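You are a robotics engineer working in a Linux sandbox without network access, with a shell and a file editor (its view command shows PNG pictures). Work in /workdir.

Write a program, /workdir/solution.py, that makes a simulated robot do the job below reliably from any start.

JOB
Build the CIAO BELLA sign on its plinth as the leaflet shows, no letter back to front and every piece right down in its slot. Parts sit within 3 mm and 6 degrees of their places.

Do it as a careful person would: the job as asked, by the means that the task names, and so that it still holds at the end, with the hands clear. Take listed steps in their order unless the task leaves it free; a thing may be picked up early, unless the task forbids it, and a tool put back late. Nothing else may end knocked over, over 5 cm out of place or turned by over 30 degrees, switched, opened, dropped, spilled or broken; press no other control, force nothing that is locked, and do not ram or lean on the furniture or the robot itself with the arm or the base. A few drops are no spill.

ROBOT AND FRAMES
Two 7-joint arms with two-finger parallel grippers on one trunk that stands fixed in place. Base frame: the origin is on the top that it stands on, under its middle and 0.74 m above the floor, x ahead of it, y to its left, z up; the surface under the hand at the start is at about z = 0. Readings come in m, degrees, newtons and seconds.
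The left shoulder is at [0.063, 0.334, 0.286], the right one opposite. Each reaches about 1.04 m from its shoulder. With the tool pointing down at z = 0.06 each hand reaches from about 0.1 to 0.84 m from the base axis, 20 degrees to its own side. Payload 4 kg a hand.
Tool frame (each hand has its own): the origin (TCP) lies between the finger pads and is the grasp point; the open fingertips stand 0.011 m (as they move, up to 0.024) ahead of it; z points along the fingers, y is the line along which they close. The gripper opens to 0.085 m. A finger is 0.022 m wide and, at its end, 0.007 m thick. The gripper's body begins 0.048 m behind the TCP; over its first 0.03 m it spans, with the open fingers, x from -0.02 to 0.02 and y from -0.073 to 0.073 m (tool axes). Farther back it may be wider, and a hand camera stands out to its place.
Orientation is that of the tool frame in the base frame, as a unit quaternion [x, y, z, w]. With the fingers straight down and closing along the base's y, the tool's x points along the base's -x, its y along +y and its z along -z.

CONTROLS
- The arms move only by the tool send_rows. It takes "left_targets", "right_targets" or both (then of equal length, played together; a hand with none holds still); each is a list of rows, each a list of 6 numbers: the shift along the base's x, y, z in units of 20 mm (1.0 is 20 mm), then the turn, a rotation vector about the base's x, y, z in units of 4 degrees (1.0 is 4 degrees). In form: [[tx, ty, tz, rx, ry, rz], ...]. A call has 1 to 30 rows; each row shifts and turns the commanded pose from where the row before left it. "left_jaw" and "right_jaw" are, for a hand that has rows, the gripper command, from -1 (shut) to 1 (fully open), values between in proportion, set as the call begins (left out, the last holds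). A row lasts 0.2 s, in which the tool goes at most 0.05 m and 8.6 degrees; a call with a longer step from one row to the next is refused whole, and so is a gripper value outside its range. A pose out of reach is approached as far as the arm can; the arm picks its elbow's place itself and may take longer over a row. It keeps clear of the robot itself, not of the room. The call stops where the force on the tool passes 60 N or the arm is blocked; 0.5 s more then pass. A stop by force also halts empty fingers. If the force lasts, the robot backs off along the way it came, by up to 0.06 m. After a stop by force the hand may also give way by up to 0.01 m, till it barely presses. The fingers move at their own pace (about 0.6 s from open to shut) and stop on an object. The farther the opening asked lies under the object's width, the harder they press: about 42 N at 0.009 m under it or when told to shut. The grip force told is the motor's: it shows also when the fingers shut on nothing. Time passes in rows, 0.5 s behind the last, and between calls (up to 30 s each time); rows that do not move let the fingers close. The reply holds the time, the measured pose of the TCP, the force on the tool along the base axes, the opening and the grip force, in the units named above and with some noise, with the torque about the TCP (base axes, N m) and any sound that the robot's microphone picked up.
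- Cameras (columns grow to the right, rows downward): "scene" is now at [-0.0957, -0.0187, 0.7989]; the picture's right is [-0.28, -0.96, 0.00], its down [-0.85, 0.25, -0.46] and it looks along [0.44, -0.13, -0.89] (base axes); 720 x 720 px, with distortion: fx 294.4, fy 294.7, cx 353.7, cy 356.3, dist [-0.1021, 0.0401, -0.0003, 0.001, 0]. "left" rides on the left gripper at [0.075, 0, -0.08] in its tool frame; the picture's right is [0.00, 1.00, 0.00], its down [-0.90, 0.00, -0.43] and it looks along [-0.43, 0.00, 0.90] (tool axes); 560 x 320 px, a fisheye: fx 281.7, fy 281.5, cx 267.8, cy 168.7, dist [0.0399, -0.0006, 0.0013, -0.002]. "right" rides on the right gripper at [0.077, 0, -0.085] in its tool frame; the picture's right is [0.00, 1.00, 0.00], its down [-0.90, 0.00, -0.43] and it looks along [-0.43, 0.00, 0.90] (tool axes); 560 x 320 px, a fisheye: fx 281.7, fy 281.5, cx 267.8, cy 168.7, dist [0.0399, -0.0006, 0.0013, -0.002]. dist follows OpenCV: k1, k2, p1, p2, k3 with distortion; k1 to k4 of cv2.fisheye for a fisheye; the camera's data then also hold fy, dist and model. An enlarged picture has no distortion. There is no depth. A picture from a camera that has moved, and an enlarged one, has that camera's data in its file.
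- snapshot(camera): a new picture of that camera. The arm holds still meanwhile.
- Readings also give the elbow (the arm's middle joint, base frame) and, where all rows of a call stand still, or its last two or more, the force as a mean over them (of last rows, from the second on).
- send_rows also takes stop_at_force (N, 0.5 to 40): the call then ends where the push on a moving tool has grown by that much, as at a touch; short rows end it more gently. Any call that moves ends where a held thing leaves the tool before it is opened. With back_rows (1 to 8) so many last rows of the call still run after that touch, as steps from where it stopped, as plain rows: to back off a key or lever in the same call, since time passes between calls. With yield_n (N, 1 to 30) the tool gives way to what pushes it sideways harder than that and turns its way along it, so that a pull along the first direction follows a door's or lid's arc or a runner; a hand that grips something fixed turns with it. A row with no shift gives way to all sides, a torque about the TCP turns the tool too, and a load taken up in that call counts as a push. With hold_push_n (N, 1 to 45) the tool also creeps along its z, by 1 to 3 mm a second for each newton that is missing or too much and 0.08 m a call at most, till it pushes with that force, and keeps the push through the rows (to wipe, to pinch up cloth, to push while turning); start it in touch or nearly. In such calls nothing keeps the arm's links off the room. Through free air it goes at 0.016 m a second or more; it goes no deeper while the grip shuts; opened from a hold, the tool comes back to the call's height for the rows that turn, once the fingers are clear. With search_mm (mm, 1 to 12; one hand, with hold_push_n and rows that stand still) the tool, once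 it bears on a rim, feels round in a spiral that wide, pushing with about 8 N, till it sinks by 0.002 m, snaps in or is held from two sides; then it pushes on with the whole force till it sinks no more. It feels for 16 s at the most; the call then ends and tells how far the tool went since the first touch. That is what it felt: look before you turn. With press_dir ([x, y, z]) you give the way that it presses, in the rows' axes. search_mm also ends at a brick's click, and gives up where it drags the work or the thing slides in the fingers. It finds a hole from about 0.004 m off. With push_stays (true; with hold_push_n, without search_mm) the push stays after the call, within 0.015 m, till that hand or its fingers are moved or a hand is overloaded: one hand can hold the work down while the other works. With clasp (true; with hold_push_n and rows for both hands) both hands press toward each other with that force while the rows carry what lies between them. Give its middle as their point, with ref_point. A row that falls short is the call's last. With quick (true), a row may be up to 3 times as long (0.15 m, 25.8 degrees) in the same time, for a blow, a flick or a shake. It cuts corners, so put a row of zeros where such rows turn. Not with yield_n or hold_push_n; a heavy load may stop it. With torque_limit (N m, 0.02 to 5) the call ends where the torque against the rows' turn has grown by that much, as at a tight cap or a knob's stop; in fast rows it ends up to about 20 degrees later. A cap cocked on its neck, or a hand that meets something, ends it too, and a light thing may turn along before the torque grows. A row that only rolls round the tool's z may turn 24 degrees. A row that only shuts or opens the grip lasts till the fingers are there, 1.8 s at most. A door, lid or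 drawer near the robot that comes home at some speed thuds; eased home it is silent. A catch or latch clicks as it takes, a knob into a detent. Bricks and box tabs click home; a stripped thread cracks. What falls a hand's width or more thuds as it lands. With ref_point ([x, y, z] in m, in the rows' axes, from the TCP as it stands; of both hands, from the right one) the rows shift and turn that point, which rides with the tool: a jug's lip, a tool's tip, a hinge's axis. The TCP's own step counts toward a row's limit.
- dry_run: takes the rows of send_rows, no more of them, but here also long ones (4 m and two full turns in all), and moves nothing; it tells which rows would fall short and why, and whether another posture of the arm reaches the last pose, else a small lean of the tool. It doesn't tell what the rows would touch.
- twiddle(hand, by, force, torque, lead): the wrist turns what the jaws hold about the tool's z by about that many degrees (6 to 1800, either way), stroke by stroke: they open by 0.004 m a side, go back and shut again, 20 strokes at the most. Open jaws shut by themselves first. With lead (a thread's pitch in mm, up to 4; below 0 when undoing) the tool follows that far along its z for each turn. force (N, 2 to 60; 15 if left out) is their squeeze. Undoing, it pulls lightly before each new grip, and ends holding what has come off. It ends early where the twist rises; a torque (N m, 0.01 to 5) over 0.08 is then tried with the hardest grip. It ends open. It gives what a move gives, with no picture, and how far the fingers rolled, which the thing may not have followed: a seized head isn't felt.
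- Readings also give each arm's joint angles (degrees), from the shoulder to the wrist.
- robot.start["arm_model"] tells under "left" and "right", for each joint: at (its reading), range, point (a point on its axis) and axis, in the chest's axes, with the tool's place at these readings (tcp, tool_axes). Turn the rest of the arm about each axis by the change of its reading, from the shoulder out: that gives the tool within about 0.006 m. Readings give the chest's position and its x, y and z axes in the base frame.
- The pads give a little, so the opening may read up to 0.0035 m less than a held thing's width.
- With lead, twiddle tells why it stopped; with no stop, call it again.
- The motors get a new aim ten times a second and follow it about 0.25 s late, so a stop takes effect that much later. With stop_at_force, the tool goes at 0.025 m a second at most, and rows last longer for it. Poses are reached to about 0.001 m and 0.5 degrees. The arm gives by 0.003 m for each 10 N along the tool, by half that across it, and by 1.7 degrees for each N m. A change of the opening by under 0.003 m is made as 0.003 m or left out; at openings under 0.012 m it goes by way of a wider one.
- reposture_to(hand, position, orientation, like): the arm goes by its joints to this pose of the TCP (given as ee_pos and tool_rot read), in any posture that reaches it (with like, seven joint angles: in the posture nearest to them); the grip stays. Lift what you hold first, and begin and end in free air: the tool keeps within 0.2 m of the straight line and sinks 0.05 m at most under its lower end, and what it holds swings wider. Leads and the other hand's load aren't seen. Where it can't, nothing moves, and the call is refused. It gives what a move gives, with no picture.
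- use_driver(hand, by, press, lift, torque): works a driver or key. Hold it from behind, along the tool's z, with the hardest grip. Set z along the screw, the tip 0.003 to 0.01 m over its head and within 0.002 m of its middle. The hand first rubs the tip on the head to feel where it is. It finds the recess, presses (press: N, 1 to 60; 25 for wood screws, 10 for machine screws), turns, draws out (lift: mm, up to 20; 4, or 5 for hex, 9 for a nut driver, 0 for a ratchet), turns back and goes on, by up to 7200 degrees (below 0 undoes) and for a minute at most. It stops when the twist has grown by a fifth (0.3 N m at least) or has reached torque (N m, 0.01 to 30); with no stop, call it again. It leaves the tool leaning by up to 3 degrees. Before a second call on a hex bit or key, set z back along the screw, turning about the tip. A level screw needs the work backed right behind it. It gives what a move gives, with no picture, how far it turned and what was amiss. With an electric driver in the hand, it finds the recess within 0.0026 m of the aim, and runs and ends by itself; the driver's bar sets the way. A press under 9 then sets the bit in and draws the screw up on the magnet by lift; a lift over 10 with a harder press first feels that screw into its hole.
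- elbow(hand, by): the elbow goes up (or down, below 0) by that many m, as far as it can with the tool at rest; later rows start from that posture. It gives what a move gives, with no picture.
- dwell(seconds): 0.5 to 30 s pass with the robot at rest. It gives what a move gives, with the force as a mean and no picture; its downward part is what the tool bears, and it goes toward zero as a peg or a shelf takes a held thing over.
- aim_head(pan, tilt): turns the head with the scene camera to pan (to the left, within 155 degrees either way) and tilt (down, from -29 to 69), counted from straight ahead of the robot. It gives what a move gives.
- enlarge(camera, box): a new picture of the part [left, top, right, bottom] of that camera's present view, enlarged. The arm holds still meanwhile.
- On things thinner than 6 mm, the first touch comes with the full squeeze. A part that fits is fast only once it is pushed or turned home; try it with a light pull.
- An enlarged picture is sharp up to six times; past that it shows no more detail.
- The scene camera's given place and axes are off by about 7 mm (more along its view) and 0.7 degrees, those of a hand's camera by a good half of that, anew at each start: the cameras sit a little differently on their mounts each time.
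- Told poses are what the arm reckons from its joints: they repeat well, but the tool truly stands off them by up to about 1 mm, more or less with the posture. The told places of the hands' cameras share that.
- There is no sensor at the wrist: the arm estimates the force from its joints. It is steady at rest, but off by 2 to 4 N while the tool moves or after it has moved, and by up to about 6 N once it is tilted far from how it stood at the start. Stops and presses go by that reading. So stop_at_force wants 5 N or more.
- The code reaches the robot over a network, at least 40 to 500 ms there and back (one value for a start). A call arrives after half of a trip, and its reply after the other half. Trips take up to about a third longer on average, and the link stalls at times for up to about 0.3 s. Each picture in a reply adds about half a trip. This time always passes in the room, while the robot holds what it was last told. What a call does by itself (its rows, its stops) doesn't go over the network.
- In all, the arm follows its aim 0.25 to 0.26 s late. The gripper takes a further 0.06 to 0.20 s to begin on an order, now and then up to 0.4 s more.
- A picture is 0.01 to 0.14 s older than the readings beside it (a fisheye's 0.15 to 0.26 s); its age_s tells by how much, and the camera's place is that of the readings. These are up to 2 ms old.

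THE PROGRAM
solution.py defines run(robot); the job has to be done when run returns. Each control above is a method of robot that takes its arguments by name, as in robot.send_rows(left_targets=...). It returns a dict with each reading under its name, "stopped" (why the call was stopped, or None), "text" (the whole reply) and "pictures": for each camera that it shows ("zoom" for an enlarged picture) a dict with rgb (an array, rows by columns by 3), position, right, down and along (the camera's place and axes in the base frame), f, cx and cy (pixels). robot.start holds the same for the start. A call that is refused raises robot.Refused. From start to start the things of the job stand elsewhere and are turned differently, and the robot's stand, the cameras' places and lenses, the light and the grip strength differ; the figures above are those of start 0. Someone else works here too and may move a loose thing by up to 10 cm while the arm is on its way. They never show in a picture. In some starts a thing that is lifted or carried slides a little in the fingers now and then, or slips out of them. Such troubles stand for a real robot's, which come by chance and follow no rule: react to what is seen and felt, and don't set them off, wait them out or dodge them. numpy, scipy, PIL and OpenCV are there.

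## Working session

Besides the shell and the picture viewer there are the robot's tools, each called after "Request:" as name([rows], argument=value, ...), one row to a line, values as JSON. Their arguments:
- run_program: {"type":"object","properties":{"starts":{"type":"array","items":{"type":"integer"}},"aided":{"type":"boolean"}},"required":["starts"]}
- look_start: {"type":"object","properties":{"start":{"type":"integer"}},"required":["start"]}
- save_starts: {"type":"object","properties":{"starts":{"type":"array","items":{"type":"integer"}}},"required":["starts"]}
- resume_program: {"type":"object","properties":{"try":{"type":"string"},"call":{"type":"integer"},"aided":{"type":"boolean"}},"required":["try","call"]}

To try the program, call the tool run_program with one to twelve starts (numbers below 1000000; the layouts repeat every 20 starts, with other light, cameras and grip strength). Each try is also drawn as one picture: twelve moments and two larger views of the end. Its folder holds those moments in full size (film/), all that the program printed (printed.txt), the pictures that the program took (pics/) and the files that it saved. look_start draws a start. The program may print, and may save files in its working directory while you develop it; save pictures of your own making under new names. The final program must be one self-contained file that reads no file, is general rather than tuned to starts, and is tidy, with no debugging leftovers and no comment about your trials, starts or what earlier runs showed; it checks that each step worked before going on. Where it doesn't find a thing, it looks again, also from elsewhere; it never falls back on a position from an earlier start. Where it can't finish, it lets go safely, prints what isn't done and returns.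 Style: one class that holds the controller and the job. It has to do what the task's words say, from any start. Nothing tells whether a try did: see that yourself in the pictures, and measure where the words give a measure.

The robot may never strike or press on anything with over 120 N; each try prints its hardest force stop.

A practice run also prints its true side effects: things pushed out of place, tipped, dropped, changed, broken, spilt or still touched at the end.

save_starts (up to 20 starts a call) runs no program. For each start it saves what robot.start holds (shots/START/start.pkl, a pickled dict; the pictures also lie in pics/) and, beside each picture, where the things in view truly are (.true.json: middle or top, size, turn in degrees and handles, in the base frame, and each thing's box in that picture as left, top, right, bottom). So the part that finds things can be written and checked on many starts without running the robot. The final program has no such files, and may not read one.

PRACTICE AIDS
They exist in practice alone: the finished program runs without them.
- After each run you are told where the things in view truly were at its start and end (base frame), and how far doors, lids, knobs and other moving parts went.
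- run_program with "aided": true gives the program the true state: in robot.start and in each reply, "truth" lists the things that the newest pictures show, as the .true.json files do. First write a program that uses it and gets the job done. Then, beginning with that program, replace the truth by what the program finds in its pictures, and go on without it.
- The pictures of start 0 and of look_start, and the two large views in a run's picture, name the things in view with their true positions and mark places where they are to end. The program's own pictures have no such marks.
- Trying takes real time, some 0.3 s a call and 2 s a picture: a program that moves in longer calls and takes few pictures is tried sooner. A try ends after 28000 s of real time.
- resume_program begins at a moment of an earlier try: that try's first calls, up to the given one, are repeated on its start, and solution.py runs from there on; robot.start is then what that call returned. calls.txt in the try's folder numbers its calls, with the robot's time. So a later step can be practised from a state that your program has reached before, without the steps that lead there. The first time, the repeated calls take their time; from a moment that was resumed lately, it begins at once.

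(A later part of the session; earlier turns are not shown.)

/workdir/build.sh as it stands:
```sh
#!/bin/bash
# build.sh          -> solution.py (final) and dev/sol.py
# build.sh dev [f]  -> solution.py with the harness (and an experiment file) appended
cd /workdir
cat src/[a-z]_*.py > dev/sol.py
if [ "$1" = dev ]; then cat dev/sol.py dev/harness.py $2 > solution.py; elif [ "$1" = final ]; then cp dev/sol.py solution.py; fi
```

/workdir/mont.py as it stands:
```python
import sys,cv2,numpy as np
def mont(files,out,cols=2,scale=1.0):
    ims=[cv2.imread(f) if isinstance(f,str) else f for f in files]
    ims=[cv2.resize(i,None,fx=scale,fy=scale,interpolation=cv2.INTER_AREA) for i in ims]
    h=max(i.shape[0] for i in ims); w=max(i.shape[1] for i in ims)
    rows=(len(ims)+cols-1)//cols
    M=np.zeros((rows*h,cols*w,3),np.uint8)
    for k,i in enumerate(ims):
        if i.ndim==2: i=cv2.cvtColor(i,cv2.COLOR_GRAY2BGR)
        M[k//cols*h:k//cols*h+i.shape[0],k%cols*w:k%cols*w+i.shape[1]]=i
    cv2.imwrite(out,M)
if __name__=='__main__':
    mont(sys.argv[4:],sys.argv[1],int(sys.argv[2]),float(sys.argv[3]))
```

```bash
cd /workdir && sed -n 96,135p runs/025_start74/log.txt | cut -c1-190; echo ...; sed -n 405,440p runs/025_start74/log.txt | cut -c1-190; echo ======75; sed -n 250,300p runs/025_start75/log.txt | cut -c1-190
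```

```text
[209 421s] reposture right False [ -86.  -58. -123.   64.  -47.   80.   41.] -> [72. 48.  0. 65. -0. 67. 12.]
[210 421s] elbow {'hand': 'right', 'by': np.float64(0.06490935088138494)} [-106.3, -47.9, -172.0, 65.3, -6.6, 67.0, 18.3] [0.13, -0.0251, 0.567] 423.9
[211 424s] APPROACH True pink L (243.3 256.6 19.6 h84.0 l0.2) d0.08 s1.00 right lean 0 w16 cost 2.0 ('low', 2) [-106.  -48. -172.   65.   -7.   67.   18.]
[212 424s]   loose pink L (241.9 255.9 22.0 h82.9 l0.1) d0.02 s0.82 moved [-0.8  1.4  2.4]
[215 430s]   follow  off [ 0.1 -0.2 -0. ] F [-0.8, 0.3, 1.3] w 0.0161 31.3 1.5s
[218 438s] DROP pink L (248.5 -54.8 130.9 h-63.9 l0.3)
[220 440s]   forget pink L (229.0 -101.3 123.3 h-86.2 l0.5) d0.02 s0.82
[220 440s] Setback: the pink L slipped out of the fingers.
[224 444s] survey (462.0 -60.0 0.0 h-96.0 l0.0) 0.73
[225 444s] TRUTH pink l letter [0.236, -0.04, 0.064] -89.0
[226 444s]   rec upright scene 226 [ 0.244 -0.023  0.06 ] pink L h28 l0 d0.55 | pink A h89 l0 d0.69 | pink E h-92 l0 d0.70
[226 444s]   rec fallen scene 226 [ 0.244 -0.023  0.06 ] pink L h-101 l118 d0.44 | pink L h104 l51 d0.49 | pink L h-102 l52 d0.49
[226 444s]   rec leaning scene 226 [ 0.244 -0.023  0.06 ] pink L h87 l32 d0.27 | pink L h-69 l54 d0.41 | pink L h95 l50 d0.42
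[226 444s]   + scene pink L? (239.1 -41.7 58.3 h86.8 l31.7) d0.27 s0.37 
[226 444s]   check B0.07 E0.21
[229 444s]   rec upright right 229 [ 0.245 -0.079  0.06 ] pink L h-5 l0 d0.51 | pink L h23 l0 d0.52
[229 444s]   rec fallen right 229 [ 0.245 -0.079  0.06 ] pink L h113 l118 d0.31 | pink L h44 l97 d0.47 | pink L h33 l0 d0.49
[229 444s]   rec leaning right 229 [ 0.245 -0.079  0.06 ] pink L h149 l75 d0.27 | pink L h47 l106 d0.31 | pink L h121 l49 d0.32
[229 444s]   + right pink L? (237.2 -17.3 57.4 h149.0 l75.3) d0.27 s0.27 
[229 444s] inspect [ 0.225 -0.032  0.086]
[233 496s] reposture right True [ 31.   4. -44. 124.  14.  48. 122.] -> [ 73.   2.   0. 125.  10.  47. 126.]
[233 496s]   forget pink L? (239.1 -41.7 58.3 h86.8 l31.7) d0.27 s0.37
[234 496s] inspect [ 0.237 -0.048  0.066]
[236 499s]   forget pink L? (237.2 -17.3 57.4 h149.0 l75.3) d0.27 s0.27
[237 499s] inspect [ 0.229 -0.102  0.056]
[241 502s]   rec upright right 241 [ 0.257 -0.008  0.06 ] pink L h-113 l0 d0.44 | pink E h24 l0 d0.45 | pink L h97 l0 d0.48
[241 502s]   rec fallen right 241 [ 0.257 -0.008  0.06 ] pink L h80 l50 d0.46 | pink L h7 l90 d0.52 | pink L h2 l51 d0.64
[241 502s]   rec leaning right 241 [ 0.257 -0.008  0.06 ] pink L h-101 l77 d0.42 | pink L h-151 l99 d0.44 | pink L h75 l36 d0.46
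[241 502s]   + right pink L? (257.1 -19.5 49.2 h-101.5 l77.2) d0.42 s0.27 
[241 502s] inspect [ 0.226 -0.016  0.056]
[244 528s]   forget pink L? (257.1 -19.5 49.2 h-101.5 l77.2) d0.42 s0.27
[246 528s]   rec upright right 246 [0.175 0.012 0.03 ] pink E h87 l0 d0.26 | pink L h-93 l0 d0.27 | pink L h87 l0 d0.28
[246 528s]   rec fallen right 246 [0.175 0.012 0.03 ] pink L h-92 l0 d0.28 | pink L h87 l0 d0.30 | pink L h-7 l0 d0.37
[246 528s]   rec leaning right 246 [0.175 0.012 0.03 ] pink L h-86 l22 d0.34 | pink L h-119 l79 d0.34 | pink L h81 l65 d0.36
[246 528s]   + right pink E? (209.3 -1.4 16.1 h87.4 l0.0) d0.26 s0.20 
[246 528s] inspect [ 0.209 -0.001  0.048]
[248 552s]   forget pink E? (209.3 -1.4 16.1 h87.4 l0.0) d0.26 s0.20
[249 552s] inspect [ 0.323 -0.06   0.03 ]
[253 556s]   rec upright right 253 [ 0.203 -0.023  0.06 ] pink E h176 l0 d0.52 | pink B h-53 l0 d0.68 | pink B h-89 l0 d0.74
[253 556s]   rec fallen right 253 [ 0.203 -0.023  0.06 ] pink L h-0 l52 d0.44 | pink L h-88 l2 d0.69 | pink L h-52 l1 d0.69
...
[523 1345s] inspect [ 0.241 -0.06   0.066]
[525 1352s]   forget pink L? (240.9 -35.1 46.9 h-87.8 l52.3) d0.23 s0.75
[527 1352s]   rec upright right 527 [ 0.161 -0.029  0.03 ] pink L h6 l0 d0.49 | pink L h-101 l0 d0.53 | pink B h-0 l0 d0.56
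[527 1352s]   rec fallen right 527 [ 0.161 -0.029  0.03 ] pink L h-5 l51 d0.41 | pink L h175 l119 d0.44 | pink L h1 l51 d0.46
[527 1352s]   rec leaning right 527 [ 0.161 -0.029  0.03 ] pink L h172 l49 d0.19 | pink L h-97 l24 d0.29 | pink L h3 l47 d0.31
[527 1352s]   + right pink L (159.3 -32.7 4.4 h172.5 l49.0) d0.19 s0.84 
[530 1373s] APPROACH True pink L (159.3 -32.7 4.4 h172.5 l49.0) d0.19 s0.84 right lean 10 w18 cost 9.7 (380.0 -10.0 16.0 h-60.0 l0.0) [ 71.  27.   7. 120. -13.  42. -56.]
[531 1373s]   forget pink L (187.4 -31.4 33.7 h171.7 l42.4) d0.54 s0.76
[533 1373s]   rec upright right 533 [ 0.248 -0.051  0.06 ] pink B h4 l0 d0.29 | pink A h87 l0 d0.31 | pink E h-177 l0 d0.36
[533 1373s]   rec fallen right 533 [ 0.248 -0.051  0.06 ] pink L h-92 l97 d0.49 | pink L h93 l118 d0.52 | pink L h-144 l1 d0.93
[533 1373s]   rec leaning right 533 [ 0.248 -0.051  0.06 ] pink L h-89 l26 d0.16 | pink L h89 l36 d0.48 | pink L h92 l129 d0.65
[533 1373s]   + right pink L (246.5 -41.2 42.6 h-88.9 l26.2) d0.16 s0.78 
[533 1373s]   forget pink L (187.4 -31.4 33.7 h171.7 l42.4) d0.54 s0.76
[533 1373s]   loose pink L (187.4 -31.4 33.7 h171.7 l42.4) d0.54 s0.76 moved [ 3.6  1.  40.5]
[533 1373s] Setback: the pink L is not where it was.
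[538 1406s] reposture right True [ -1.  -3.  62.  99.   3.  82. -62.] -> [-65.   0.   0.  98.   0.  82. -60.]
[540 1406s] survey (462.0 -60.0 0.0 h-96.0 l0.0) 0.72
[541 1406s] TRUTH
[541 1406s]   check L0.09 B0.06 E0.11
[541 1406s] plans 0 cpu 1 pink L (246.5 -41.2 42.6 h-88.9 l26.2) d0.16 s0.78
[541 1406s] Setback: no hand can get at the pink L.
[543 1406s] survey (462.0 -60.0 0.0 h-96.0 l0.0) 0.73
[543 1406s]   check L0.09 B0.06 E0.11
[543 1406s] plans 0 cpu 1 pink L (246.5 -41.2 42.6 h-88.9 l26.2) d0.16 s0.78
[543 1406s] Setback: no hand can get at the pink L.
[545 1406s] survey (462.0 -60.0 0.0 h-96.0 l0.0) 0.73
[545 1406s]   check L0.09 B0.06 E0.11
[545 1406s] plans 0 cpu 1 pink L (246.5 -41.2 42.6 h-88.9 l26.2) d0.16 s0.78
[545 1406s] Setback: no hand can get at the pink L.
[547 1406s] survey (462.0 -60.0 0.0 h-96.0 l0.0) 0.72
[547 1406s]   check L0.10 B0.06 E0.11
[547 1406s] plans 0 cpu 1 pink L (246.5 -41.2 42.6 h-88.9 l26.2) d0.16 s0.78
[547 1406s] Setback: no hand can get at the pink L.
[549 1406s] survey (462.0 -60.0 0.0 h-96.0 l0.0) 0.73
[549 1406s]   check L0.09 B0.06 E0.11
[552 1452s] APPROACH True pink A (301.9 -495.0 18.6 h94.7 l0.3) d0.02 s1.00 right lean 12 w16 cost 3.9 ('low', 4) [-16.  11.   7. 136.  21.  29. 100.]
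======75
[416 1003s]   loose pink L (319.7 -269.7 22.0 h-98.5 l0.1) d0.03 s1.00 moved [ 0.5  0.7 -0.2]
[419 1010s]   follow  off [ 0.1 -0.2 -0.1] F [0.8, -1.1, -0.3] w 0.0161 37.5 1.7s
[424 1015s]   held d0.07 slid [-0.2  0.1 -1.1] [-0.1 -0.2 -0.3] in slot (-0.7 0.0 95.9 h-0.4 l0.1) plinth moved [-0.4  0.1 -0.5] agree [0.96 0.99]
[425 1018s] DROP pink L (275.3 40.7 71.4 h-90.1 l0.2)
[427 1021s]   forget pink L (275.4 40.7 71.6 h-90.1 l0.2) d0.07 s0.67
[427 1021s] Setback: the pink L slipped out of the fingers.
[432 1033s] reposture left True [ 18.  -8.  76. 100.   7.  82.  29.] -> [-65.   0.   0.  98.   0.  82.  37.]
[434 1033s] survey (490.0 94.0 0.0 h-82.0 l0.0) 0.85
[435 1033s] TRUTH pink l letter [0.275, 0.029, 0.059] -90.0
[436 1033s]   rec upright scene 436 [0.274 0.036 0.06 ] pink A h81 l0 d0.52 | pink L h83 l0 d0.56 | pink B h81 l0 d0.60
[436 1033s]   rec fallen scene 436 [0.274 0.036 0.06 ] pink L h80 l1 d0.54 | pink L h165 l52 d0.57 | pink L h-17 l96 d0.77
[436 1033s]   rec leaning scene 436 [0.274 0.036 0.06 ] pink L h-90 l19 d0.15 | pink L h135 l59 d0.50 | pink L h-32 l45 d0.50
[436 1033s]   + scene pink L? (278.0 36.8 32.4 h-90.1 l19.5) d0.15 s0.97 
[436 1033s]   check B0.10
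[438 1033s] holders right (270.0 -334.0 0.0 h84.0 l0.0) (250.0 414.0 0.0 h84.0 l0.0)
[438 1033s] inspect [0.278 0.026 0.063]
[440 1060s]   forget pink L? (278.0 36.8 32.4 h-90.1 l19.5) d0.15 s0.97
[442 1060s]   rec upright left 442 [0.315 0.05  0.12 ] pink L h-157 l0 d0.88 | pink L h-0 l0 d0.97
[442 1060s]   rec fallen left 442 [0.315 0.05  0.12 ] pink L h-160 l96 d0.65 | pink L h16 l52 d0.78 | pink L h179 l119 d1.00
[442 1060s]   rec leaning left 442 [0.315 0.05  0.12 ] pink L h-65 l95 d0.57 | pink L h35 l150 d0.63 | pink L h-139 l160 d0.68
[442 1060s]   + left pink L? (320.5 55.6 103.8 h-65.0 l94.9) d0.57 s0.99 
[442 1060s] inspect [0.294 0.038 0.101]
[444 1080s]   forget pink L? (320.5 55.6 103.8 h-65.0 l94.9) d0.57 s0.99
[446 1080s]   + left pink B (274.9 27.1 27.7 h-92.0 l0.5) d0.12 s0.99 
[446 1080s] inspect [0.275 0.041 0.055]
[450 1096s] reposture left True [ 17.  24. -66. 120.  39.  55.  75.] -> [ 68.  11.   0. 122.  12.  45. 103.]
[451 1096s] inspect [0.373 0.09  0.03 ]
[454 1099s] inspect [0.39 0.17 0.03]
[457 1103s] inspect [0.374 0.19  0.03 ]
[460 1106s] inspect [0.54 0.17 0.03]
[460 1106s] inspect [0.59 0.22 0.03]
[464 1121s] reposture left True [  8.  47.  52.  76. -54.  92. -44.] -> [-17.  40.   0.  75. -24.  75. -64.]
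[465 1121s] inspect [0.64 0.12 0.03]
[465 1121s] inspect [0.64 0.02 0.03]
[465 1121s] inspect [ 0.69 -0.03  0.03]
[470 1132s] inspect [0.74 0.32 0.03]
[475 1142s] inspect [0.54 0.47 0.03]
[478 1146s] inspect [0.19 0.57 0.03]
[481 1153s] reposture left True [-49.   6.  37. 136. -20.  41. -79.] -> [-83.   6.   0. 135. -15.  39. -86.]
[482 1153s] inspect [0.09 0.02 0.03]
[486 1169s] reposture left True [-12.   8. -90. 119.  -5.  51.  55.] -> [ 73.  -1.   0. 121. -16.  53.  66.]
[487 1169s] inspect [ 0.14 -0.38  0.03]
[490 1178s] reposture left True [-24.  -2.  41.  99.   0.  82.  67.] -> [-65.   0.   0.  98.   0.  82.  67.]
[493 1186s] reposture right True [-71.   3.  70. 135.  -9.  68.  -9.] -> [-136.    3.    0.  133.   -9.   67.  -14.]
[494 1186s] inspect [ 0.14 -0.58  0.03]
[497 1189s] inspect [-0.06 -0.58  0.03]
[500 1192s] plans 0 cpu 0 pink L (540.4 460.9 16.0 h30.0 l0.0) d0.23 s0.87
[505 1204s] APPROACH True pink B (274.9 27.1 27.7 h-92.0 l0.5) d0.12 s0.99 left lean 1 w16 cost 3.6 (420.0 20.0 16.0 h-30.0 l0.0) [ 32.  24. -28. 114.  14.  46.  24.]
[506 1204s]   loose pink B (275.5 21.1 25.3 h-90.7 l0.0) d0.59 s1.00 moved [ 6.   0.8 -2.4]
[509 1210s]   follow  off [-0.3  0.8 -0. ] F [-0.4, -2.5, 0.7] w 0.0161 37.6 1.5s
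[514 1216s]   held d0.29 slid [-15.9   0.9   7.2] [ 0.5 19.1  0.3] 
```

```bash
cd /workdir && sed -n 185,350p runs/025_start77/log.txt | grep -v "reposture\|rec upright\|survey\|  check" | cut -c1-175 | head -100
```

```text
[364 790s] DROP blue O (329.4 -8.8 201.4 h86.9 l0.7)
[366 793s]   forget blue O (286.4 -97.7 188.5 h89.7 l0.3) d0.14 s0.98
[366 793s] Setback: the blue O slipped out of the fingers.
[372 800s] TRUTH blue o letter [0.33, 0.054, 0.024] 90.0
[374 800s] inspect [ 0.286 -0.098  0.122]
[377 813s] inspect [ 0.323 -0.061  0.03 ]
[381 817s]   rec fallen right 381 [0.332 0.081 0.03 ] blue O h91 l0 d0.58 | blue O h-92 l95 d0.59 | blue O h-2 l90 d0.69
[381 817s]   rec leaning right 381 [0.332 0.081 0.03 ] blue O h93 l17 d0.47 | blue O h93 l54 d0.57 | blue O h-179 l160 d0.60
[381 817s]   + right blue O? (334.8 71.3 10.2 h92.9 l17.4) d0.47 s0.90 
[381 817s] inspect [0.33  0.063 0.041]
[388 848s]   forget blue O? (334.8 71.3 10.2 h92.9 l17.4) d0.47 s0.90
[390 848s]   rec fallen left 390 [0.332 0.07  0.03 ] blue O h91 l1 d0.43 | blue O h-91 l95 d0.50 | blue O h-1 l90 d0.61
[390 848s]   rec leaning left 390 [0.332 0.07  0.03 ] blue O h-98 l96 d0.54 | blue O h175 l131 d0.57 | blue O h-109 l118 d0.62
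[390 848s]   + left blue O? (323.9 61.7 16.1 h90.8 l1.0) d0.43 s0.59 
[390 848s] inspect [0.324 0.061 0.048]
[392 862s]   forget blue O? (323.9 61.7 16.1 h90.8 l1.0) d0.43 s0.59
[394 862s]   rec fallen left 394 [0.333 0.067 0.03 ] blue O h92 l0 d0.35 | blue O h-92 l95 d0.36 | blue O h-86 l94 d0.57
[394 862s]   rec leaning left 394 [0.333 0.067 0.03 ] blue O h-136 l101 d0.58 | blue O h-88 l160 d0.59 | blue O h175 l57 d0.61
[394 862s]   + left blue O? (322.8 67.9 16.1 h91.8 l0.3) d0.35 s0.50 
[394 862s] inspect [0.323 0.068 0.048]
[396 877s]   forget blue O? (322.8 67.9 16.1 h91.8 l0.3) d0.35 s0.50
[398 877s]   rec fallen left 398 [0.329 0.064 0.03 ] blue O h-102 l94 d0.44 | blue O h92 l90 d0.77 | blue O h0 l0 d0.82
[398 877s]   rec leaning left 398 [0.329 0.064 0.03 ] blue O h-99 l99 d0.47 | blue O h93 l73 d0.74 | blue O h180 l120 d0.76
[398 877s]   + left blue O? (328.8 29.5 25.9 h-101.9 l94.5) d0.44 s0.82 
[398 877s] inspect [ 0.49 -0.12  0.03]
[404 904s] inspect [0.328 0.061 0.023]
[409 918s]   forget blue O? (328.8 29.5 25.9 h-101.9 l94.5) d0.44 s0.82
[411 918s]   rec fallen left 411 [0.333 0.064 0.03 ] blue O h-92 l95 d0.38 | blue O h93 l0 d0.42 | blue O h-1 l90 d0.55
[411 918s]   rec leaning left 411 [0.333 0.064 0.03 ] blue O h-99 l95 d0.40 | blue O h-137 l100 d0.41 | blue O h175 l129 d0.53
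[411 918s]   + left blue O? (330.0 30.3 25.4 h-91.5 l94.7) d0.38 s0.64 
[411 918s] inspect [0.33  0.062 0.023]
[413 931s]   forget blue O? (330.0 30.3 25.4 h-91.5 l94.7) d0.38 s0.64
[415 931s]   rec fallen left 415 [0.334 0.073 0.03 ] blue O h92 l0 d0.48 | blue O h-90 l95 d0.48 | blue O h-1 l90 d0.62
[415 931s]   rec leaning left 415 [0.334 0.073 0.03 ] blue O h86 l24 d0.39 | blue O h-67 l110 d0.43 | blue O h-123 l103 d0.49
[415 931s]   + left blue O? (343.4 43.2 -25.7 h86.3 l23.8) d0.39 s0.83 
[415 931s] inspect [0.338 0.055 0.004]
[417 945s]   forget blue O? (343.4 43.2 -25.7 h86.3 l23.8) d0.39 s0.83
[419 945s]   rec fallen left 419 [0.329 0.068 0.03 ] blue O h-93 l95 d0.39 | blue O h92 l90 d0.75 | blue O h124 l90 d0.82
[419 945s]   rec leaning left 419 [0.329 0.068 0.03 ] blue O h-88 l177 d0.67 | blue O h178 l149 d0.72 | blue O h-49 l68 d0.87
[419 945s]   + left blue O? (329.0 29.1 26.1 h-93.1 l94.5) d0.39 s0.82 
[419 945s] inspect [ 0.54 -0.07  0.03]
[425 971s] inspect [0.329 0.061 0.024]
[430 986s]   forget blue O? (329.0 29.1 26.1 h-93.1 l94.5) d0.39 s0.82
[432 986s]   rec fallen left 432 [0.333 0.065 0.03 ] blue O h-91 l95 d0.40 | blue O h91 l0 d0.49 | blue O h-1 l90 d0.54
[432 986s]   rec leaning left 432 [0.333 0.065 0.03 ] blue O h-98 l95 d0.42 | blue O h175 l129 d0.57 | blue O h-177 l133 d0.60
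[432 986s]   + left blue O? (330.1 30.2 25.4 h-91.2 l94.6) d0.40 s0.65 
[432 986s] inspect [0.33  0.062 0.023]
[434 998s]   forget blue O? (330.1 30.2 25.4 h-91.2 l94.6) d0.40 s0.65
[436 998s]   rec fallen left 436 [0.333 0.071 0.03 ] blue O h92 l0 d0.38 | blue O h-92 l95 d0.40 | blue O h-1 l90 d0.58
[436 998s]   rec leaning left 436 [0.333 0.071 0.03 ] blue O h80 l39 d0.37 | blue O h-48 l100 d0.45 | blue O h-143 l99 d0.45
[436 998s]   + left blue O? (341.7 43.5 -11.6 h80.1 l38.7) d0.37 s0.87 
[436 998s] inspect [0.337 0.063 0.013]
[438 1013s]   forget blue O? (341.7 43.5 -11.6 h80.1 l38.7) d0.37 s0.87
[440 1013s]   rec fallen left 440 [0.328 0.07  0.03 ] blue O h-96 l94 d0.34 | blue O h92 l90 d0.76 | blue O h-123 l94 d0.78
[440 1013s]   rec leaning left 440 [0.328 0.07  0.03 ] blue O h-95 l99 d0.39 | blue O h179 l93 d0.79 | blue O h101 l81 d0.81
[440 1013s]   + left blue O (328.9 29.3 25.9 h-96.2 l94.5) d0.34 s0.82 
[440 1013s] plans 0 cpu 1 blue O (328.9 29.3 25.9 h-96.2 l94.5) d0.34 s0.82
[444 1034s] APPROACH True blue O (328.9 29.3 25.9 h-96.2 l94.5) d0.34 s0.82 left lean 25 w0 cost -1.1 (346.3 39.3 25.9 h-96.2 l94.5) [ 35.  40.  -0.  89. -14.  72. -28.]
[445 1034s]   loose blue O (329.4 28.9 25.9 h-90.3 l94.5) d0.31 s0.92 moved [-0.  -0.4 -0.4]
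[446 1036s]   follow  off [-0.5 -0.5 -0.4] F [1.1, 0.7, -0.7] w 0.0 26.4 1.9s
[448 1039s]   follow 5 STOP off [0.1 0.2 7.6] F [1.4, 1.9, 2.6] w 0.0 26.9 2.0s
[449 1046s]   follow 5 [0, 0, -1]  off [-0.2 -2.1 -6. ] F [0.9, 0.7, 2.8] w 0.0 24.1 6.6s
[450 1047s]   forget blue O (329.4 28.9 25.9 h-90.3 l94.5) d0.31 s0.92
[456 1055s] TRUTH blue o letter [0.352, 0.062, 0.009] 6.0
[458 1055s] inspect [0.346 0.071 0.03 ]
[464 1073s]   rec fallen left 464 [0.357 0.055 0.03 ] blue O h6 l90 d0.40 | blue O h76 l0 d0.56 | blue O h43 l90 d0.67
[464 1073s]   rec leaning left 464 [0.357 0.055 0.03 ] blue O h77 l18 d0.48 | blue O h5 l93 d0.48 | blue O h-163 l98 d0.50
[464 1073s]   + left blue O? (355.2 37.7 8.7 h6.2 l90.0) d0.40 s0.45 
[464 1073s] inspect [0.352 0.07  0.009]
[466 1086s]   forget blue O? (355.2 37.7 8.7 h6.2 l90.0) d0.40 s0.45
[468 1086s]   rec fallen left 468 [0.311 0.045 0.12 ] blue O h-41 l94 d0.84
[468 1086s]   rec leaning left 468 [0.311 0.045 0.12 ] blue O h-114 l147 d0.94 | blue O h-41 l112 d1.04 | blue O h-48 l152 d1.15
[468 1086s]   + left blue O? (326.3 45.6 117.7 h-40.7 l94.2) d0.84 s0.34 
[468 1086s] inspect [0.303 0.068 0.115]
[470 1096s]   forget blue O? (326.3 45.6 117.7 h-40.7 l94.2) d0.84 s0.34
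[471 1096s] holders left (278.0 358.0 0.0 h76.0 l0.0) (266.0 -342.0 0.0 h80.0 l0.0)
[471 1096s] inspect [0.34 0.08 0.03]
[475 1100s]   rec fallen left 475 [0.351 0.049 0.03 ] blue O h5 l90 d0.47 | blue O h24 l90 d0.69 | blue O h6 l90 d0.72
[475 1100s]   rec leaning left 475 [0.351 0.049 0.03 ] blue O h-172 l97 d0.39 | blue O h7 l83 d0.45 | blue O h-0 l100 d0.54
[475 1100s]   + left blue O? (356.8 37.9 12.3 h-172.0 l96.7) d0.39 s0.85 
[475 1100s] inspect [0.353 0.069 0.009]
[477 1113s]   forget blue O? (356.8 37.9 12.3 h-172.0 l96.7) d0.39 s0.85
[479 1113s]   rec fallen left 479 [0.358 0.084 0.03 ] blue O h6 l90 d0.40 | blue O h92 l0 d0.45 | blue O h-84 l95 d0.62
[479 1113s]   rec leaning left 479 [0.358 0.084 0.03 ] blue O h-169 l102 d0.42 | blue O h-164 l97 d0.49 | blue O h83 l14 d0.53
[479 1113s]   + left blue O? (355.1 37.4 8.8 h5.9 l90.1) d0.40 s0.43 
[479 1113s] inspect [0.352 0.069 0.009]
[481 1126s]   forget blue O? (355.1 37.4 8.8 h5.9 l90.1) d0.40 s0.43
[483 1126s]   rec fallen left 483 [0.351 0.046 0.03 ] blue O h7 l91 d0.40 | blue O h8 l90 d0.65 | blue O h158 l90 d0.80
[483 1126s]   rec leaning left 483 [0.351 0.046 0.03 ] blue O h-175 l86 d0.39 | blue O h7 l88 d0.41 | blue O h6 l91 d0.46
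[483 1126s]   + left blue O? (359.6 39.3 1.2 h-175.1 l86.4) d0.39 s0.62 
[483 1126s] inspect [0.356 0.071 0.003]
[485 1140s]   forget blue O? (359.6 39.3 1.2 h-175.1 l86.4) d0.39 s0.62
[487 1140s]   rec fallen left 487 [0.352 0.039 0.03 ] blue O h6 l91 d0.34 | blue O h17 l90 d0.75
[487 1140s]   rec leaning left 487 [0.352 0.039 0.03 ] blue O h81 l42 d0.71 | blue O h98 l35 d0.76 | blue O h53 l69 d0.77
[487 1140s]   + left blue O (354.0 37.7 9.1 h6.2 l90.6) d0.34 s0.82 
[487 1140s] plans 0 cpu 1 blue O (354.0 37.7 9.1 h6.2 l90.6) d0.34 s0.82
[491 1163s] APPROACH True yellow lemon (394.9 67.0 18.0 h90.3 l0.2) d0.08 s0.96 left lean 0 w16 cost 2.6 (380.0 220.0 16.0 h0.0 l0.0) [  39.   29.    2.  106.   -1.   45. -127
[492 1163s]   loose yellow lemon (397.1 65.8 16.1 h90.6 l0.1) d0.13 s0.90 moved [-1.1 -2.2 -2. ]
[495 1170s]   follow  off [0.  0.4 0. ] F [1.2, 0.5, -0.3] w 0.016 33.5 1.5s
[500 1176s]   held d0.26 slid [-1.  -0.4 -0.9] [ 0.4 -0.3 -0. ] 
```

```bash
cd /workdir && sed -n 152,172p runs/025_start78/log.txt | grep -v "reposture\|rec upright\|survey\|  check" | cut -c1-175; echo ==== 71; grep "DROP\|TRUTH\|APPROACH\|Setback" runs/025_start71/log.txt | cut -c1-150 | head -50
```

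```text
[303 678s] DROP pink L (276.3 39.9 105.7 h-89.8 l0.2)
[305 680s]   forget pink L (275.9 39.5 72.5 h-89.8 l0.2) d0.08 s0.55
[305 680s] Setback: the pink L slipped out of the fingers.
[313 690s] TRUTH pink l letter [0.284, 0.004, 0.035] -173.0
[314 690s]   rec fallen scene 314 [0.281 0.015 0.06 ] pink L h-173 l90 d0.15 | pink L h6 l90 d0.30 | pink L h-81 l95 d0.68
[314 690s]   + scene pink L (281.2 27.5 34.8 h-173.0 l90.4) d0.15 s0.99 
[314 690s] plans 0 cpu 0 pink L (285.1 -227.2 20.1 h-85.0 l0.4) d0.11 s1.00
[314 690s] plans 0 cpu 1 pink L (281.2 27.5 34.8 h-173.0 l90.4) d0.15 s0.99
[318 723s] APPROACH True pink L (285.1 -227.2 20.1 h-85.0 l0.4) d0.11 s1.00 left lean 0 w0 cost -2.9 (319.7 -207.1 20.1 h-85.0 l0.4) [ 68.  44.  -0.  66.   0.  70. -68.]
[319 723s]   loose pink L (285.4 -226.5 22.0 h-84.1 l0.2) d0.15 s1.00 moved [-0.7  0.4  1.9]
[320 725s]   follow  off [ 0.7  0.1 -0.7] F [-1.2, 0.8, 0.8] w 0.0 17.0 2.1s
[322 728s]   follow 5 STOP off [ 0.5 -0.6 11.7] F [-1.4, -0.1, 0.8] w 0.0 17.1 1.7s
[323 734s]   follow 5 [0, 0, -1]  off [ 0.8  1.9 -9.7] F [-1.0, -0.9, 3.6] w 0.0 16.8 6.7s
[324 736s]   forget pink L (285.4 -226.5 22.0 h-84.1 l0.2) d0.15 s1.00
==== 71
[61 157s] APPROACH True pink B (300.8 -293.1 20.3 h-88.5 l0.4) d0.08 s1.00 left lean 0 w16 cost 2.2 ('low', 0) [68. 58. -2. 44.  1. 78. 19.]
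[88 212s] APPROACH True pink E (210.6 308.8 21.9 h113.3 l0.1) d0.12 s1.00 right lean 0 w16 cost 1.7 ('low', 1) [-101.  -56. -168.   48.  -10.   77. -1
[115 273s] APPROACH True pink L (372.5 -222.1 22.1 h-89.0 l0.3) d0.16 s1.00 right lean 0 w16 cost 1.4 ('low', 2) [ 20.  18.  -2. 121.   1.  41.  69.]
[125 291s] DROP pink L (276.3 39.8 71.9 h-90.1 l0.2)
[127 294s] Setback: the pink L slipped out of the fingers.
[135 307s] TRUTH pink l letter [0.275, 0.027, 0.058] -90.0
[260 878s] APPROACH True pink L (274.0 35.9 33.4 h-89.3 l23.2) d0.12 s0.98 left lean 23 w16 cost 1.4 ('low', 2) [62. 34. -2. 96. 12. 72. 20.]
[286 927s] APPROACH True pink L (253.2 400.6 21.1 h113.8 l0.4) d0.13 s1.00 right lean 12 w16 cost 3.9 ('low', 3) [-101.  -68. -131.   30.  -54.   84. 
[291 938s] DROP pink L (252.0 398.5 97.0 h113.2 l0.2)
[293 941s] Setback: the pink L slipped out of the fingers.
[300 952s] TRUTH pink l letter [0.223, 0.466, 0.034] -67.0
[311 997s] APPROACH True pink L (231.8 447.3 45.6 h-67.5 l120.6) d0.12 s1.00 left lean 25 w0 cost -2.1 (283.9 477.1 45.6 h-67.5 l120.6) [-21.  20.   2
[322 1015s] TRUTH pink l letter [0.22, 0.475, 0.032] -67.0
[332 1072s] APPROACH True pink L (228.1 459.1 44.0 h-67.8 l127.6) d0.19 s1.00 left lean 25 w0 cost -2.0 (280.2 488.9 44.0 h-67.8 l127.6) [ -6.  21.  2
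[344 1093s] TRUTH pink l letter [0.218, 0.482, 0.029] -67.0
[355 1156s] APPROACH True pink L (225.1 467.0 44.6 h-67.5 l135.3) d0.21 s1.00 left lean 25 w0 cost -1.5 (165.5 571.1 44.6 h-67.5 l135.3) [ -5.  21.  2
[367 1177s] TRUTH pink l letter [0.217, 0.54, 0.023] 157.0
[378 1204s] APPROACH True pink L (239.5 528.9 24.3 h161.2 l96.5) d0.09 s1.00 left lean 56 w18 cost 8.6 (420.0 470.0 16.0 h-60.0 l0.0) [-101.   44.    
[404 1254s] APPROACH True pink L (420.3 470.2 16.0 h-60.0 l0.0) d0.07 s1.00 left lean 0 w16 cost 1.6 ('low', 3) [-32.  25. -12. 112.   8.  44.  75.]
[432 1316s] APPROACH True pink A (377.6 -359.2 20.5 h91.6 l0.2) d0.08 s1.00 right lean 0 w16 cost 1.3 ('low', 4) [ -7.  17.  -2. 124.   1.  40.  96.]
[457 1368s] APPROACH True blue C (280.5 339.0 19.5 h113.0 l0.3) d0.10 s0.99 right lean 0 w16 cost 2.0 ('high', 1) [  66.   68.  -29.   26.   26.   89.
[484 1429s] APPROACH True blue I (300.7 -226.0 16.9 h91.8 l0.3) d0.11 s0.98 left lean 0 w16 cost 1.3 ('high', 2) [66. 48. -1. 64.  1. 67. 21.]
[510 1483s] APPROACH True blue A (153.3 428.4 13.0 h104.6 l2.5) d0.20 s0.95 left lean 32 w16 cost 2.8 ('high', 3) [-74.  21.   2. 136. -16.  54. -15.]
[536 1538s] APPROACH True blue O (184.4 372.4 20.7 h112.9 l0.2) d0.11 s0.92 left lean 52 w16 cost 5.4 (380.0 390.0 16.0 h120.0 l0.0) [-81.  33.   5. 1
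[558 1577s] APPROACH True blue O (379.9 391.1 16.0 h120.0 l0.0) d0.12 s0.92 left lean 0 w16 cost 1.2 ('high', 4) [ -20.   18.  -11.  123.    6.   40. 
[583 1633s] APPROACH True yellow lemon (441.4 -73.8 17.1 h153.8 l0.1) d0.12 s0.88 left lean 0 w16 cost 1.2 ('high', 0) [ 39.  44. -14.  78.  12.  59. 
[610 1688s] APPROACH True yellow lemon (171.7 100.8 16.2 h12.2 l0.1) d0.16 s0.84 right lean 0 w16 cost 1.1 ('high', 5) [ -97.  -32. -164.  102.  -11. 
[617 1701s] DROP yellow lemon (176.8 93.0 200.1 h8.7 l0.3)
[619 1704s] Setback: the yellow lemon slipped out of the fingers.
[625 1716s] TRUTH wooden lemon [0.225, 0.084, 0.031] 169.0
[647 1806s] APPROACH True yellow lemon (207.3 88.1 21.2 h-12.7 l65.8) d0.16 s0.84 right lean 11 w18 cost 7.6 (460.0 30.0 16.0 h90.0 l0.0) [ 62.  34.  
[672 1869s] APPROACH True yellow lemon (460.2 31.3 16.0 h90.0 l0.0) d0.28 s0.92 right lean 0 w16 cost 1.1 ('high', 5) [  33.   43.  -16.   82.   12.  
```

```bash
cd /workdir && cat dev/v.py dev/off.py; sed -n 322,350p runs/025_start77/log.txt | grep -v "reposture\|rec upright\|survey\|  check" | cut -c1-175; ls runs/025_start77/dbg | grep -A3 "look440\|look487\|look51[45]" | head -20
```

```text
# v.py RUNDIR n1 n2 ... : overlays of the dumps with those numbers (or call=N: first dumps after that call)
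from off import *
import glob,re
d=sys.argv[1]; ims=[]; fs=sorted(glob.glob(d+'/dbg/*.pkl'))
def after(c):
    i=[k for k,f in enumerate(fs) if 'look' in f and int(re.search(r'look(\d+)',f).group(1))<=c][-1]
    return fs[i+1] if i+1<len(fs) and 'look' not in fs[i+1] else fs[i]
for a in sys.argv[2:]:
    f=after(int(a)); b,m=load(f)
    for v in getattr(m,'views',None) or [m.view]:
        th=[m.piece,b.plinth] if hasattr(m,'piece') else b.pieces+[b.plinth]
        ims.append(cv2.resize(overlay(b,v,th,'%s %s'%(v.camera,v.call)),(640,640)))
mont(ims,'pics/a.png',min(len(ims),3 if len(ims)>4 else 2),1 if len(ims)<=4 else .85)
import sys,pickle,json,time
sys.path[:0]=['/workdir','/workdir/dev']
from sol import *
from mont import mont
np.set_printoptions(precision=3,suppress=True,linewidth=160)
class Fake:
    class Refused(Exception): pass
    def __init__(s,start): s.start=start
    def dry_run(s,**k): return {'text':'every row is in reach'}
def builder(n): return SignBuilder(Fake(pickle.load(open(f'/workdir/shots/{n%20}/start.pkl','rb'))))
def truth(n):
    T={}
    for c in ['scene','left','right']:
        for t in json.load(open(f'/workdir/shots/{n%20}/pics/000_{c}.true.json'))['things']: T[(t['name'],tuple(t['centre']))]=t
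    return list(T.values())
def kind_of(t):
    w=t['name'].split()
    return 'yellow lemon' if 'lemon' in w else f'{w[0]} {w[1].upper()}' if w[-1]=='letter' else None
def true_pieces(b,T):
    out=[]
    for t in T:
        k=kind_of(t)
        if k:
            pose=shift(*t['centre'][:2],t['foot_top_z'][0]+TAB)@turn('z',t['yaw'])
            if t['centre'][2]<.012: pose=shift(*t['centre'][:2],.009)@turn('z',t['yaw'])@turn('x',-90)@shift(z=-.0205)
            out.append(SimpleNamespace(**vars(estimate(pose,error((3,3,1),(.3,.3,3)))),kind=k,colour=k.split()[0],model=b.models[k.split()[1]],slot=None,sure=True,views=[]))
    return out
def as_view(p,camera=None):
    return SimpleNamespace(camera=camera or p['cam'],told=told_pose(p),error=estimate(np.eye(4),error(.4,.06)),f=p['f'],centre=np.array([p['cx'],p['cy']]),solids=[box(np.eye(4),(5,5,5),(6,6,6))],rgb=cv2.GaussianBlur(p['rgb'].astype(np.float32),(0,0),.8),grey=np.ones(p['rgb'].shape[:2]))
def load_png(f,camera):
    p=json.load(open(f[:-4]+'.json')); p['rgb']=cv2.imread(f)[...,::-1]; return as_view(p,camera)
def overlay(b,view,things,text='',zoom=1):
    im=np.ascontiguousarray(view.rgb[...,::-1]).clip(0,255).astype(np.uint8)
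    im=cv2.resize(im,None,fx=zoom,fy=zoom,interpolation=cv2.INTER_CUBIC)
    for th in things:
        m=b.match_edges(view,th,1.2*MM)
        if not len(m.point): continue
        miss=np.sum(moved(inv(b.eye(view))@th.pose,m.point)*m.plane,axis=1)
        for u,f,e in zip(b.project(view,moved(th.pose,m.point)),m.found,miss):
            cv2.circle(im,tuple(int(v) for v in np.rint(((u+.5)*zoom-.5)*8)),10,(0,0,255) if not f else (0,255,0) if abs(e)<.3*MM+.3*m.pixel else (0,255,255),-1,cv2.LINE_AA,3)
    for i,t in enumerate(text.split('\n')): cv2.putText(im,t,(5,20+20*i),0,.6,(255,255,255),2)
    return im
def true_world(n):
    b=builder(n); T=truth(n)
    pl=[t for t in T if 'plinth' in t['name']][0]
    b.plinth=SimpleNamespace(**vars(estimate(shift(*pl['centre'][:2])@turn('z',pl['yaw']),error((10,10,1),(.3,.3,3)))),model=plinth_model(),colour='white')
    lf=[t for t in T if 'leaflet' in t['name']][0]
    b.leaflet=shift(*lf['centre'][:2])@turn('z',lf['yaw'])@shift(y=-.0965)
    x,y=pl['centre'][:2]
    b.table=SimpleNamespace(far=x+.457,left=y+.63,right=y-.63)
    b.pieces=true_pieces(b,T)
    b.holders=[shift(*t['centre'][:2])@turn('z',t['yaw']) for t in T if 'holder' in t['name']]
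    return b

def load(f):
    import os,re
    n=int(re.search(r'start(\d+)',f).group(1)); b=builder(n)
    class U(pickle.Unpickler):
        def find_class(s,m,n): return Fake.Refused if n=='Refused' else super().find_class(m,n)
        def persistent_load(s,pid):
            if pid[0]=='model': return b.models[pid[1]]
            if pid[0]=='none': return None
            rgb=cv2.imread(os.path.dirname(f)+'/'+pid[1]+'.png')[...,::-1].astype(np.float32)
            return rgb if pid[0]=='rgb' else grown((rgb.min(axis=2) > 0.7 * rgb.max(axis=2) - 6).astype(np.uint8), 1)
    d,more=U(open(f,'rb')).load(); vars(b).update(d)
    if b.plinth: b.plinth.model=plinth_model()
    return b,SimpleNamespace(**more)
[514 1210s]   forget blue O (354.0 36.7 9.3 h6.5 l90.9) d0.38 s0.92
[516 1210s]   rec fallen left 516 [0.365 0.05  0.03 ] blue O h6 l90 d0.34 | blue O h-73 l95 d0.61 | blue O h99 l2 d0.68
[516 1210s]   rec leaning left 516 [0.365 0.05  0.03 ] blue O h-176 l97 d0.41 | blue O h111 l46 d0.57 | blue O h99 l14 d0.57
[516 1210s]   + left blue O? (353.6 36.9 8.8 h6.0 l90.4) d0.34 s0.87 
[516 1210s]   forget blue O (354.0 36.7 9.3 h6.5 l90.9) d0.38 s0.92
[516 1210s]   loose blue O (354.0 36.7 9.3 h6.5 l90.9) d0.38 s0.92 moved [-0.1 -0.2 -1. ]
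[516 1210s] Setback: the blue O is not where it was.
[524 1232s] TRUTH
[526 1232s] inspect [0.35  0.069 0.009]
[528 1246s]   forget blue O? (353.6 36.9 8.8 h6.0 l90.4) d0.34 s0.87
[530 1246s]   rec fallen left 530 [0.357 0.039 0.03 ] blue O h6 l91 d0.32 | blue O h155 l90 d0.80
[530 1246s]   rec leaning left 530 [0.357 0.039 0.03 ] blue O h6 l91 d0.37 | blue O h95 l41 d0.67 | blue O h106 l35 d0.69
[530 1246s]   + left blue O (353.9 38.2 8.6 h6.1 l90.7) d0.32 s0.90 
[530 1246s] plans 0 cpu 2 blue O (353.9 38.2 8.6 h6.1 l90.7) d0.32 s0.90
[533 1268s] APPROACH True blue O (353.9 38.2 8.6 h6.1 l90.7) d0.32 s0.90 left lean 0 w0 cost -2.2 (393.7 -31.3 8.6 h6.1 l90.7) [ 39.  29.  -4. 112.   3.  39. -45.]
[534 1268s]   forget blue O (354.1 36.4 9.5 h6.5 l90.9) d0.38 s0.92
[536 1268s]   rec fallen left 536 [0.365 0.049 0.03 ] blue O h6 l90 d0.32 | blue O h-79 l94 d0.60 | blue O h99 l2 d0.65
[536 1268s]   rec leaning left 536 [0.365 0.049 0.03 ] blue O h3 l96 d0.41 | blue O h111 l46 d0.55 | blue O h96 l14 d0.55
[536 1268s]   + left blue O (353.6 36.8 8.6 h6.0 l90.3) d0.32 s0.88 
[536 1268s]   forget blue O (354.1 36.4 9.5 h6.5 l90.9) d0.38 s0.92
[536 1268s]   loose blue O (354.1 36.4 9.5 h6.5 l90.9) d0.38 s0.92 moved [ 0.  -0.8 -1.8]
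[536 1268s] Setback: the blue O is not where it was.
177_look440.pkl
178_ident.pkl
179_plans.pkl
180_look445.pkl
--
203_look487.pkl
204_ident.pkl
205_plans.pkl
206_look492.pkl
--
217_look514.pkl
218_look515.pkl
219_look516.pkl
220_ident.pkl
221_loose.pkl
```

```bash
cd /workdir && ./build.sh && python dev/v.py runs/025_start77 440 487 530 411 464 468
```

```text
(no output)
```

View /workdir/pics/a.png

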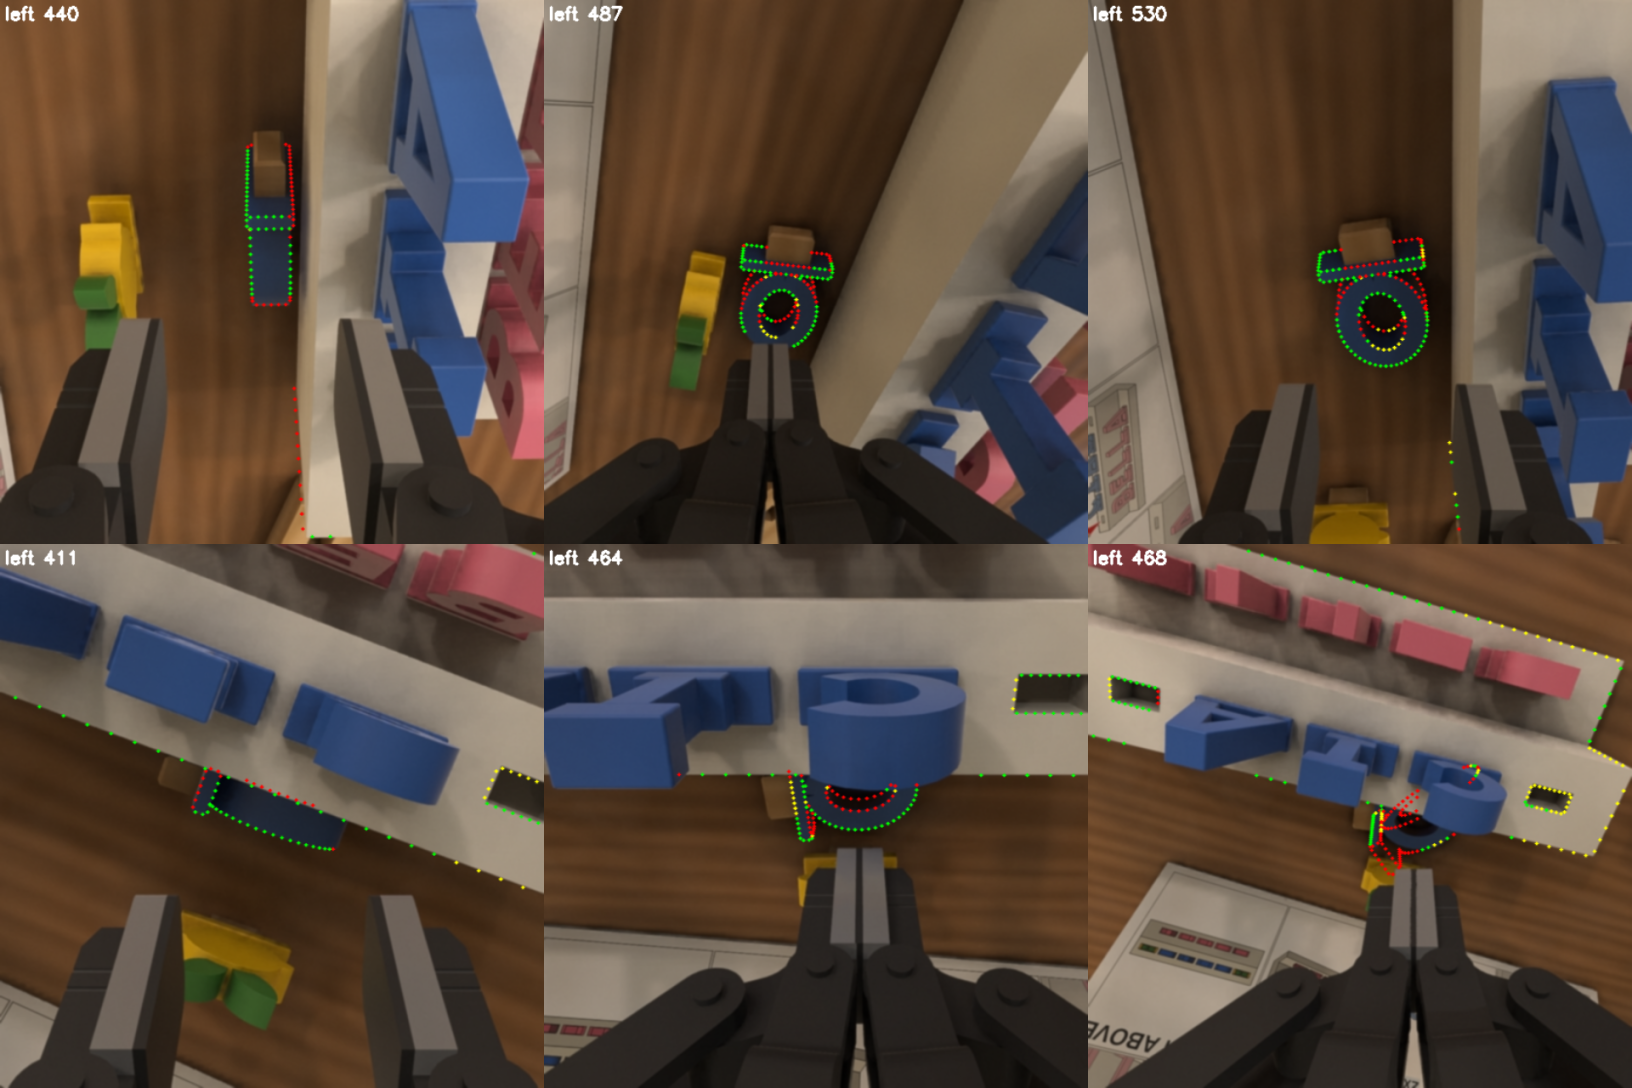

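```bash
cd /workdir && python dev/v.py runs/025_start74 226 533 && cp pics/a.png pics/b1.png && python dev/v.py runs/025_start69 131 142 && cp pics/a.png pics/b2.png && python dev/v.py runs/025_start78 314 && cp pics/a.png pics/b3.png && python dev/v.py runs/025_start75 446 && python -c "
import cv2,numpy as np
a=[cv2.imread('pics/%s.png'%n) for n in ('b1','b2','b3','a')]
im=np.vstack([a[0],a[1],np.hstack(a[2:])]); cv2.imwrite('pics/a.png',cv2.resize(im,None,fx=.75,fy=.75,interpolation=cv2.INTER_AREA))"
```

```text
(no output)
```

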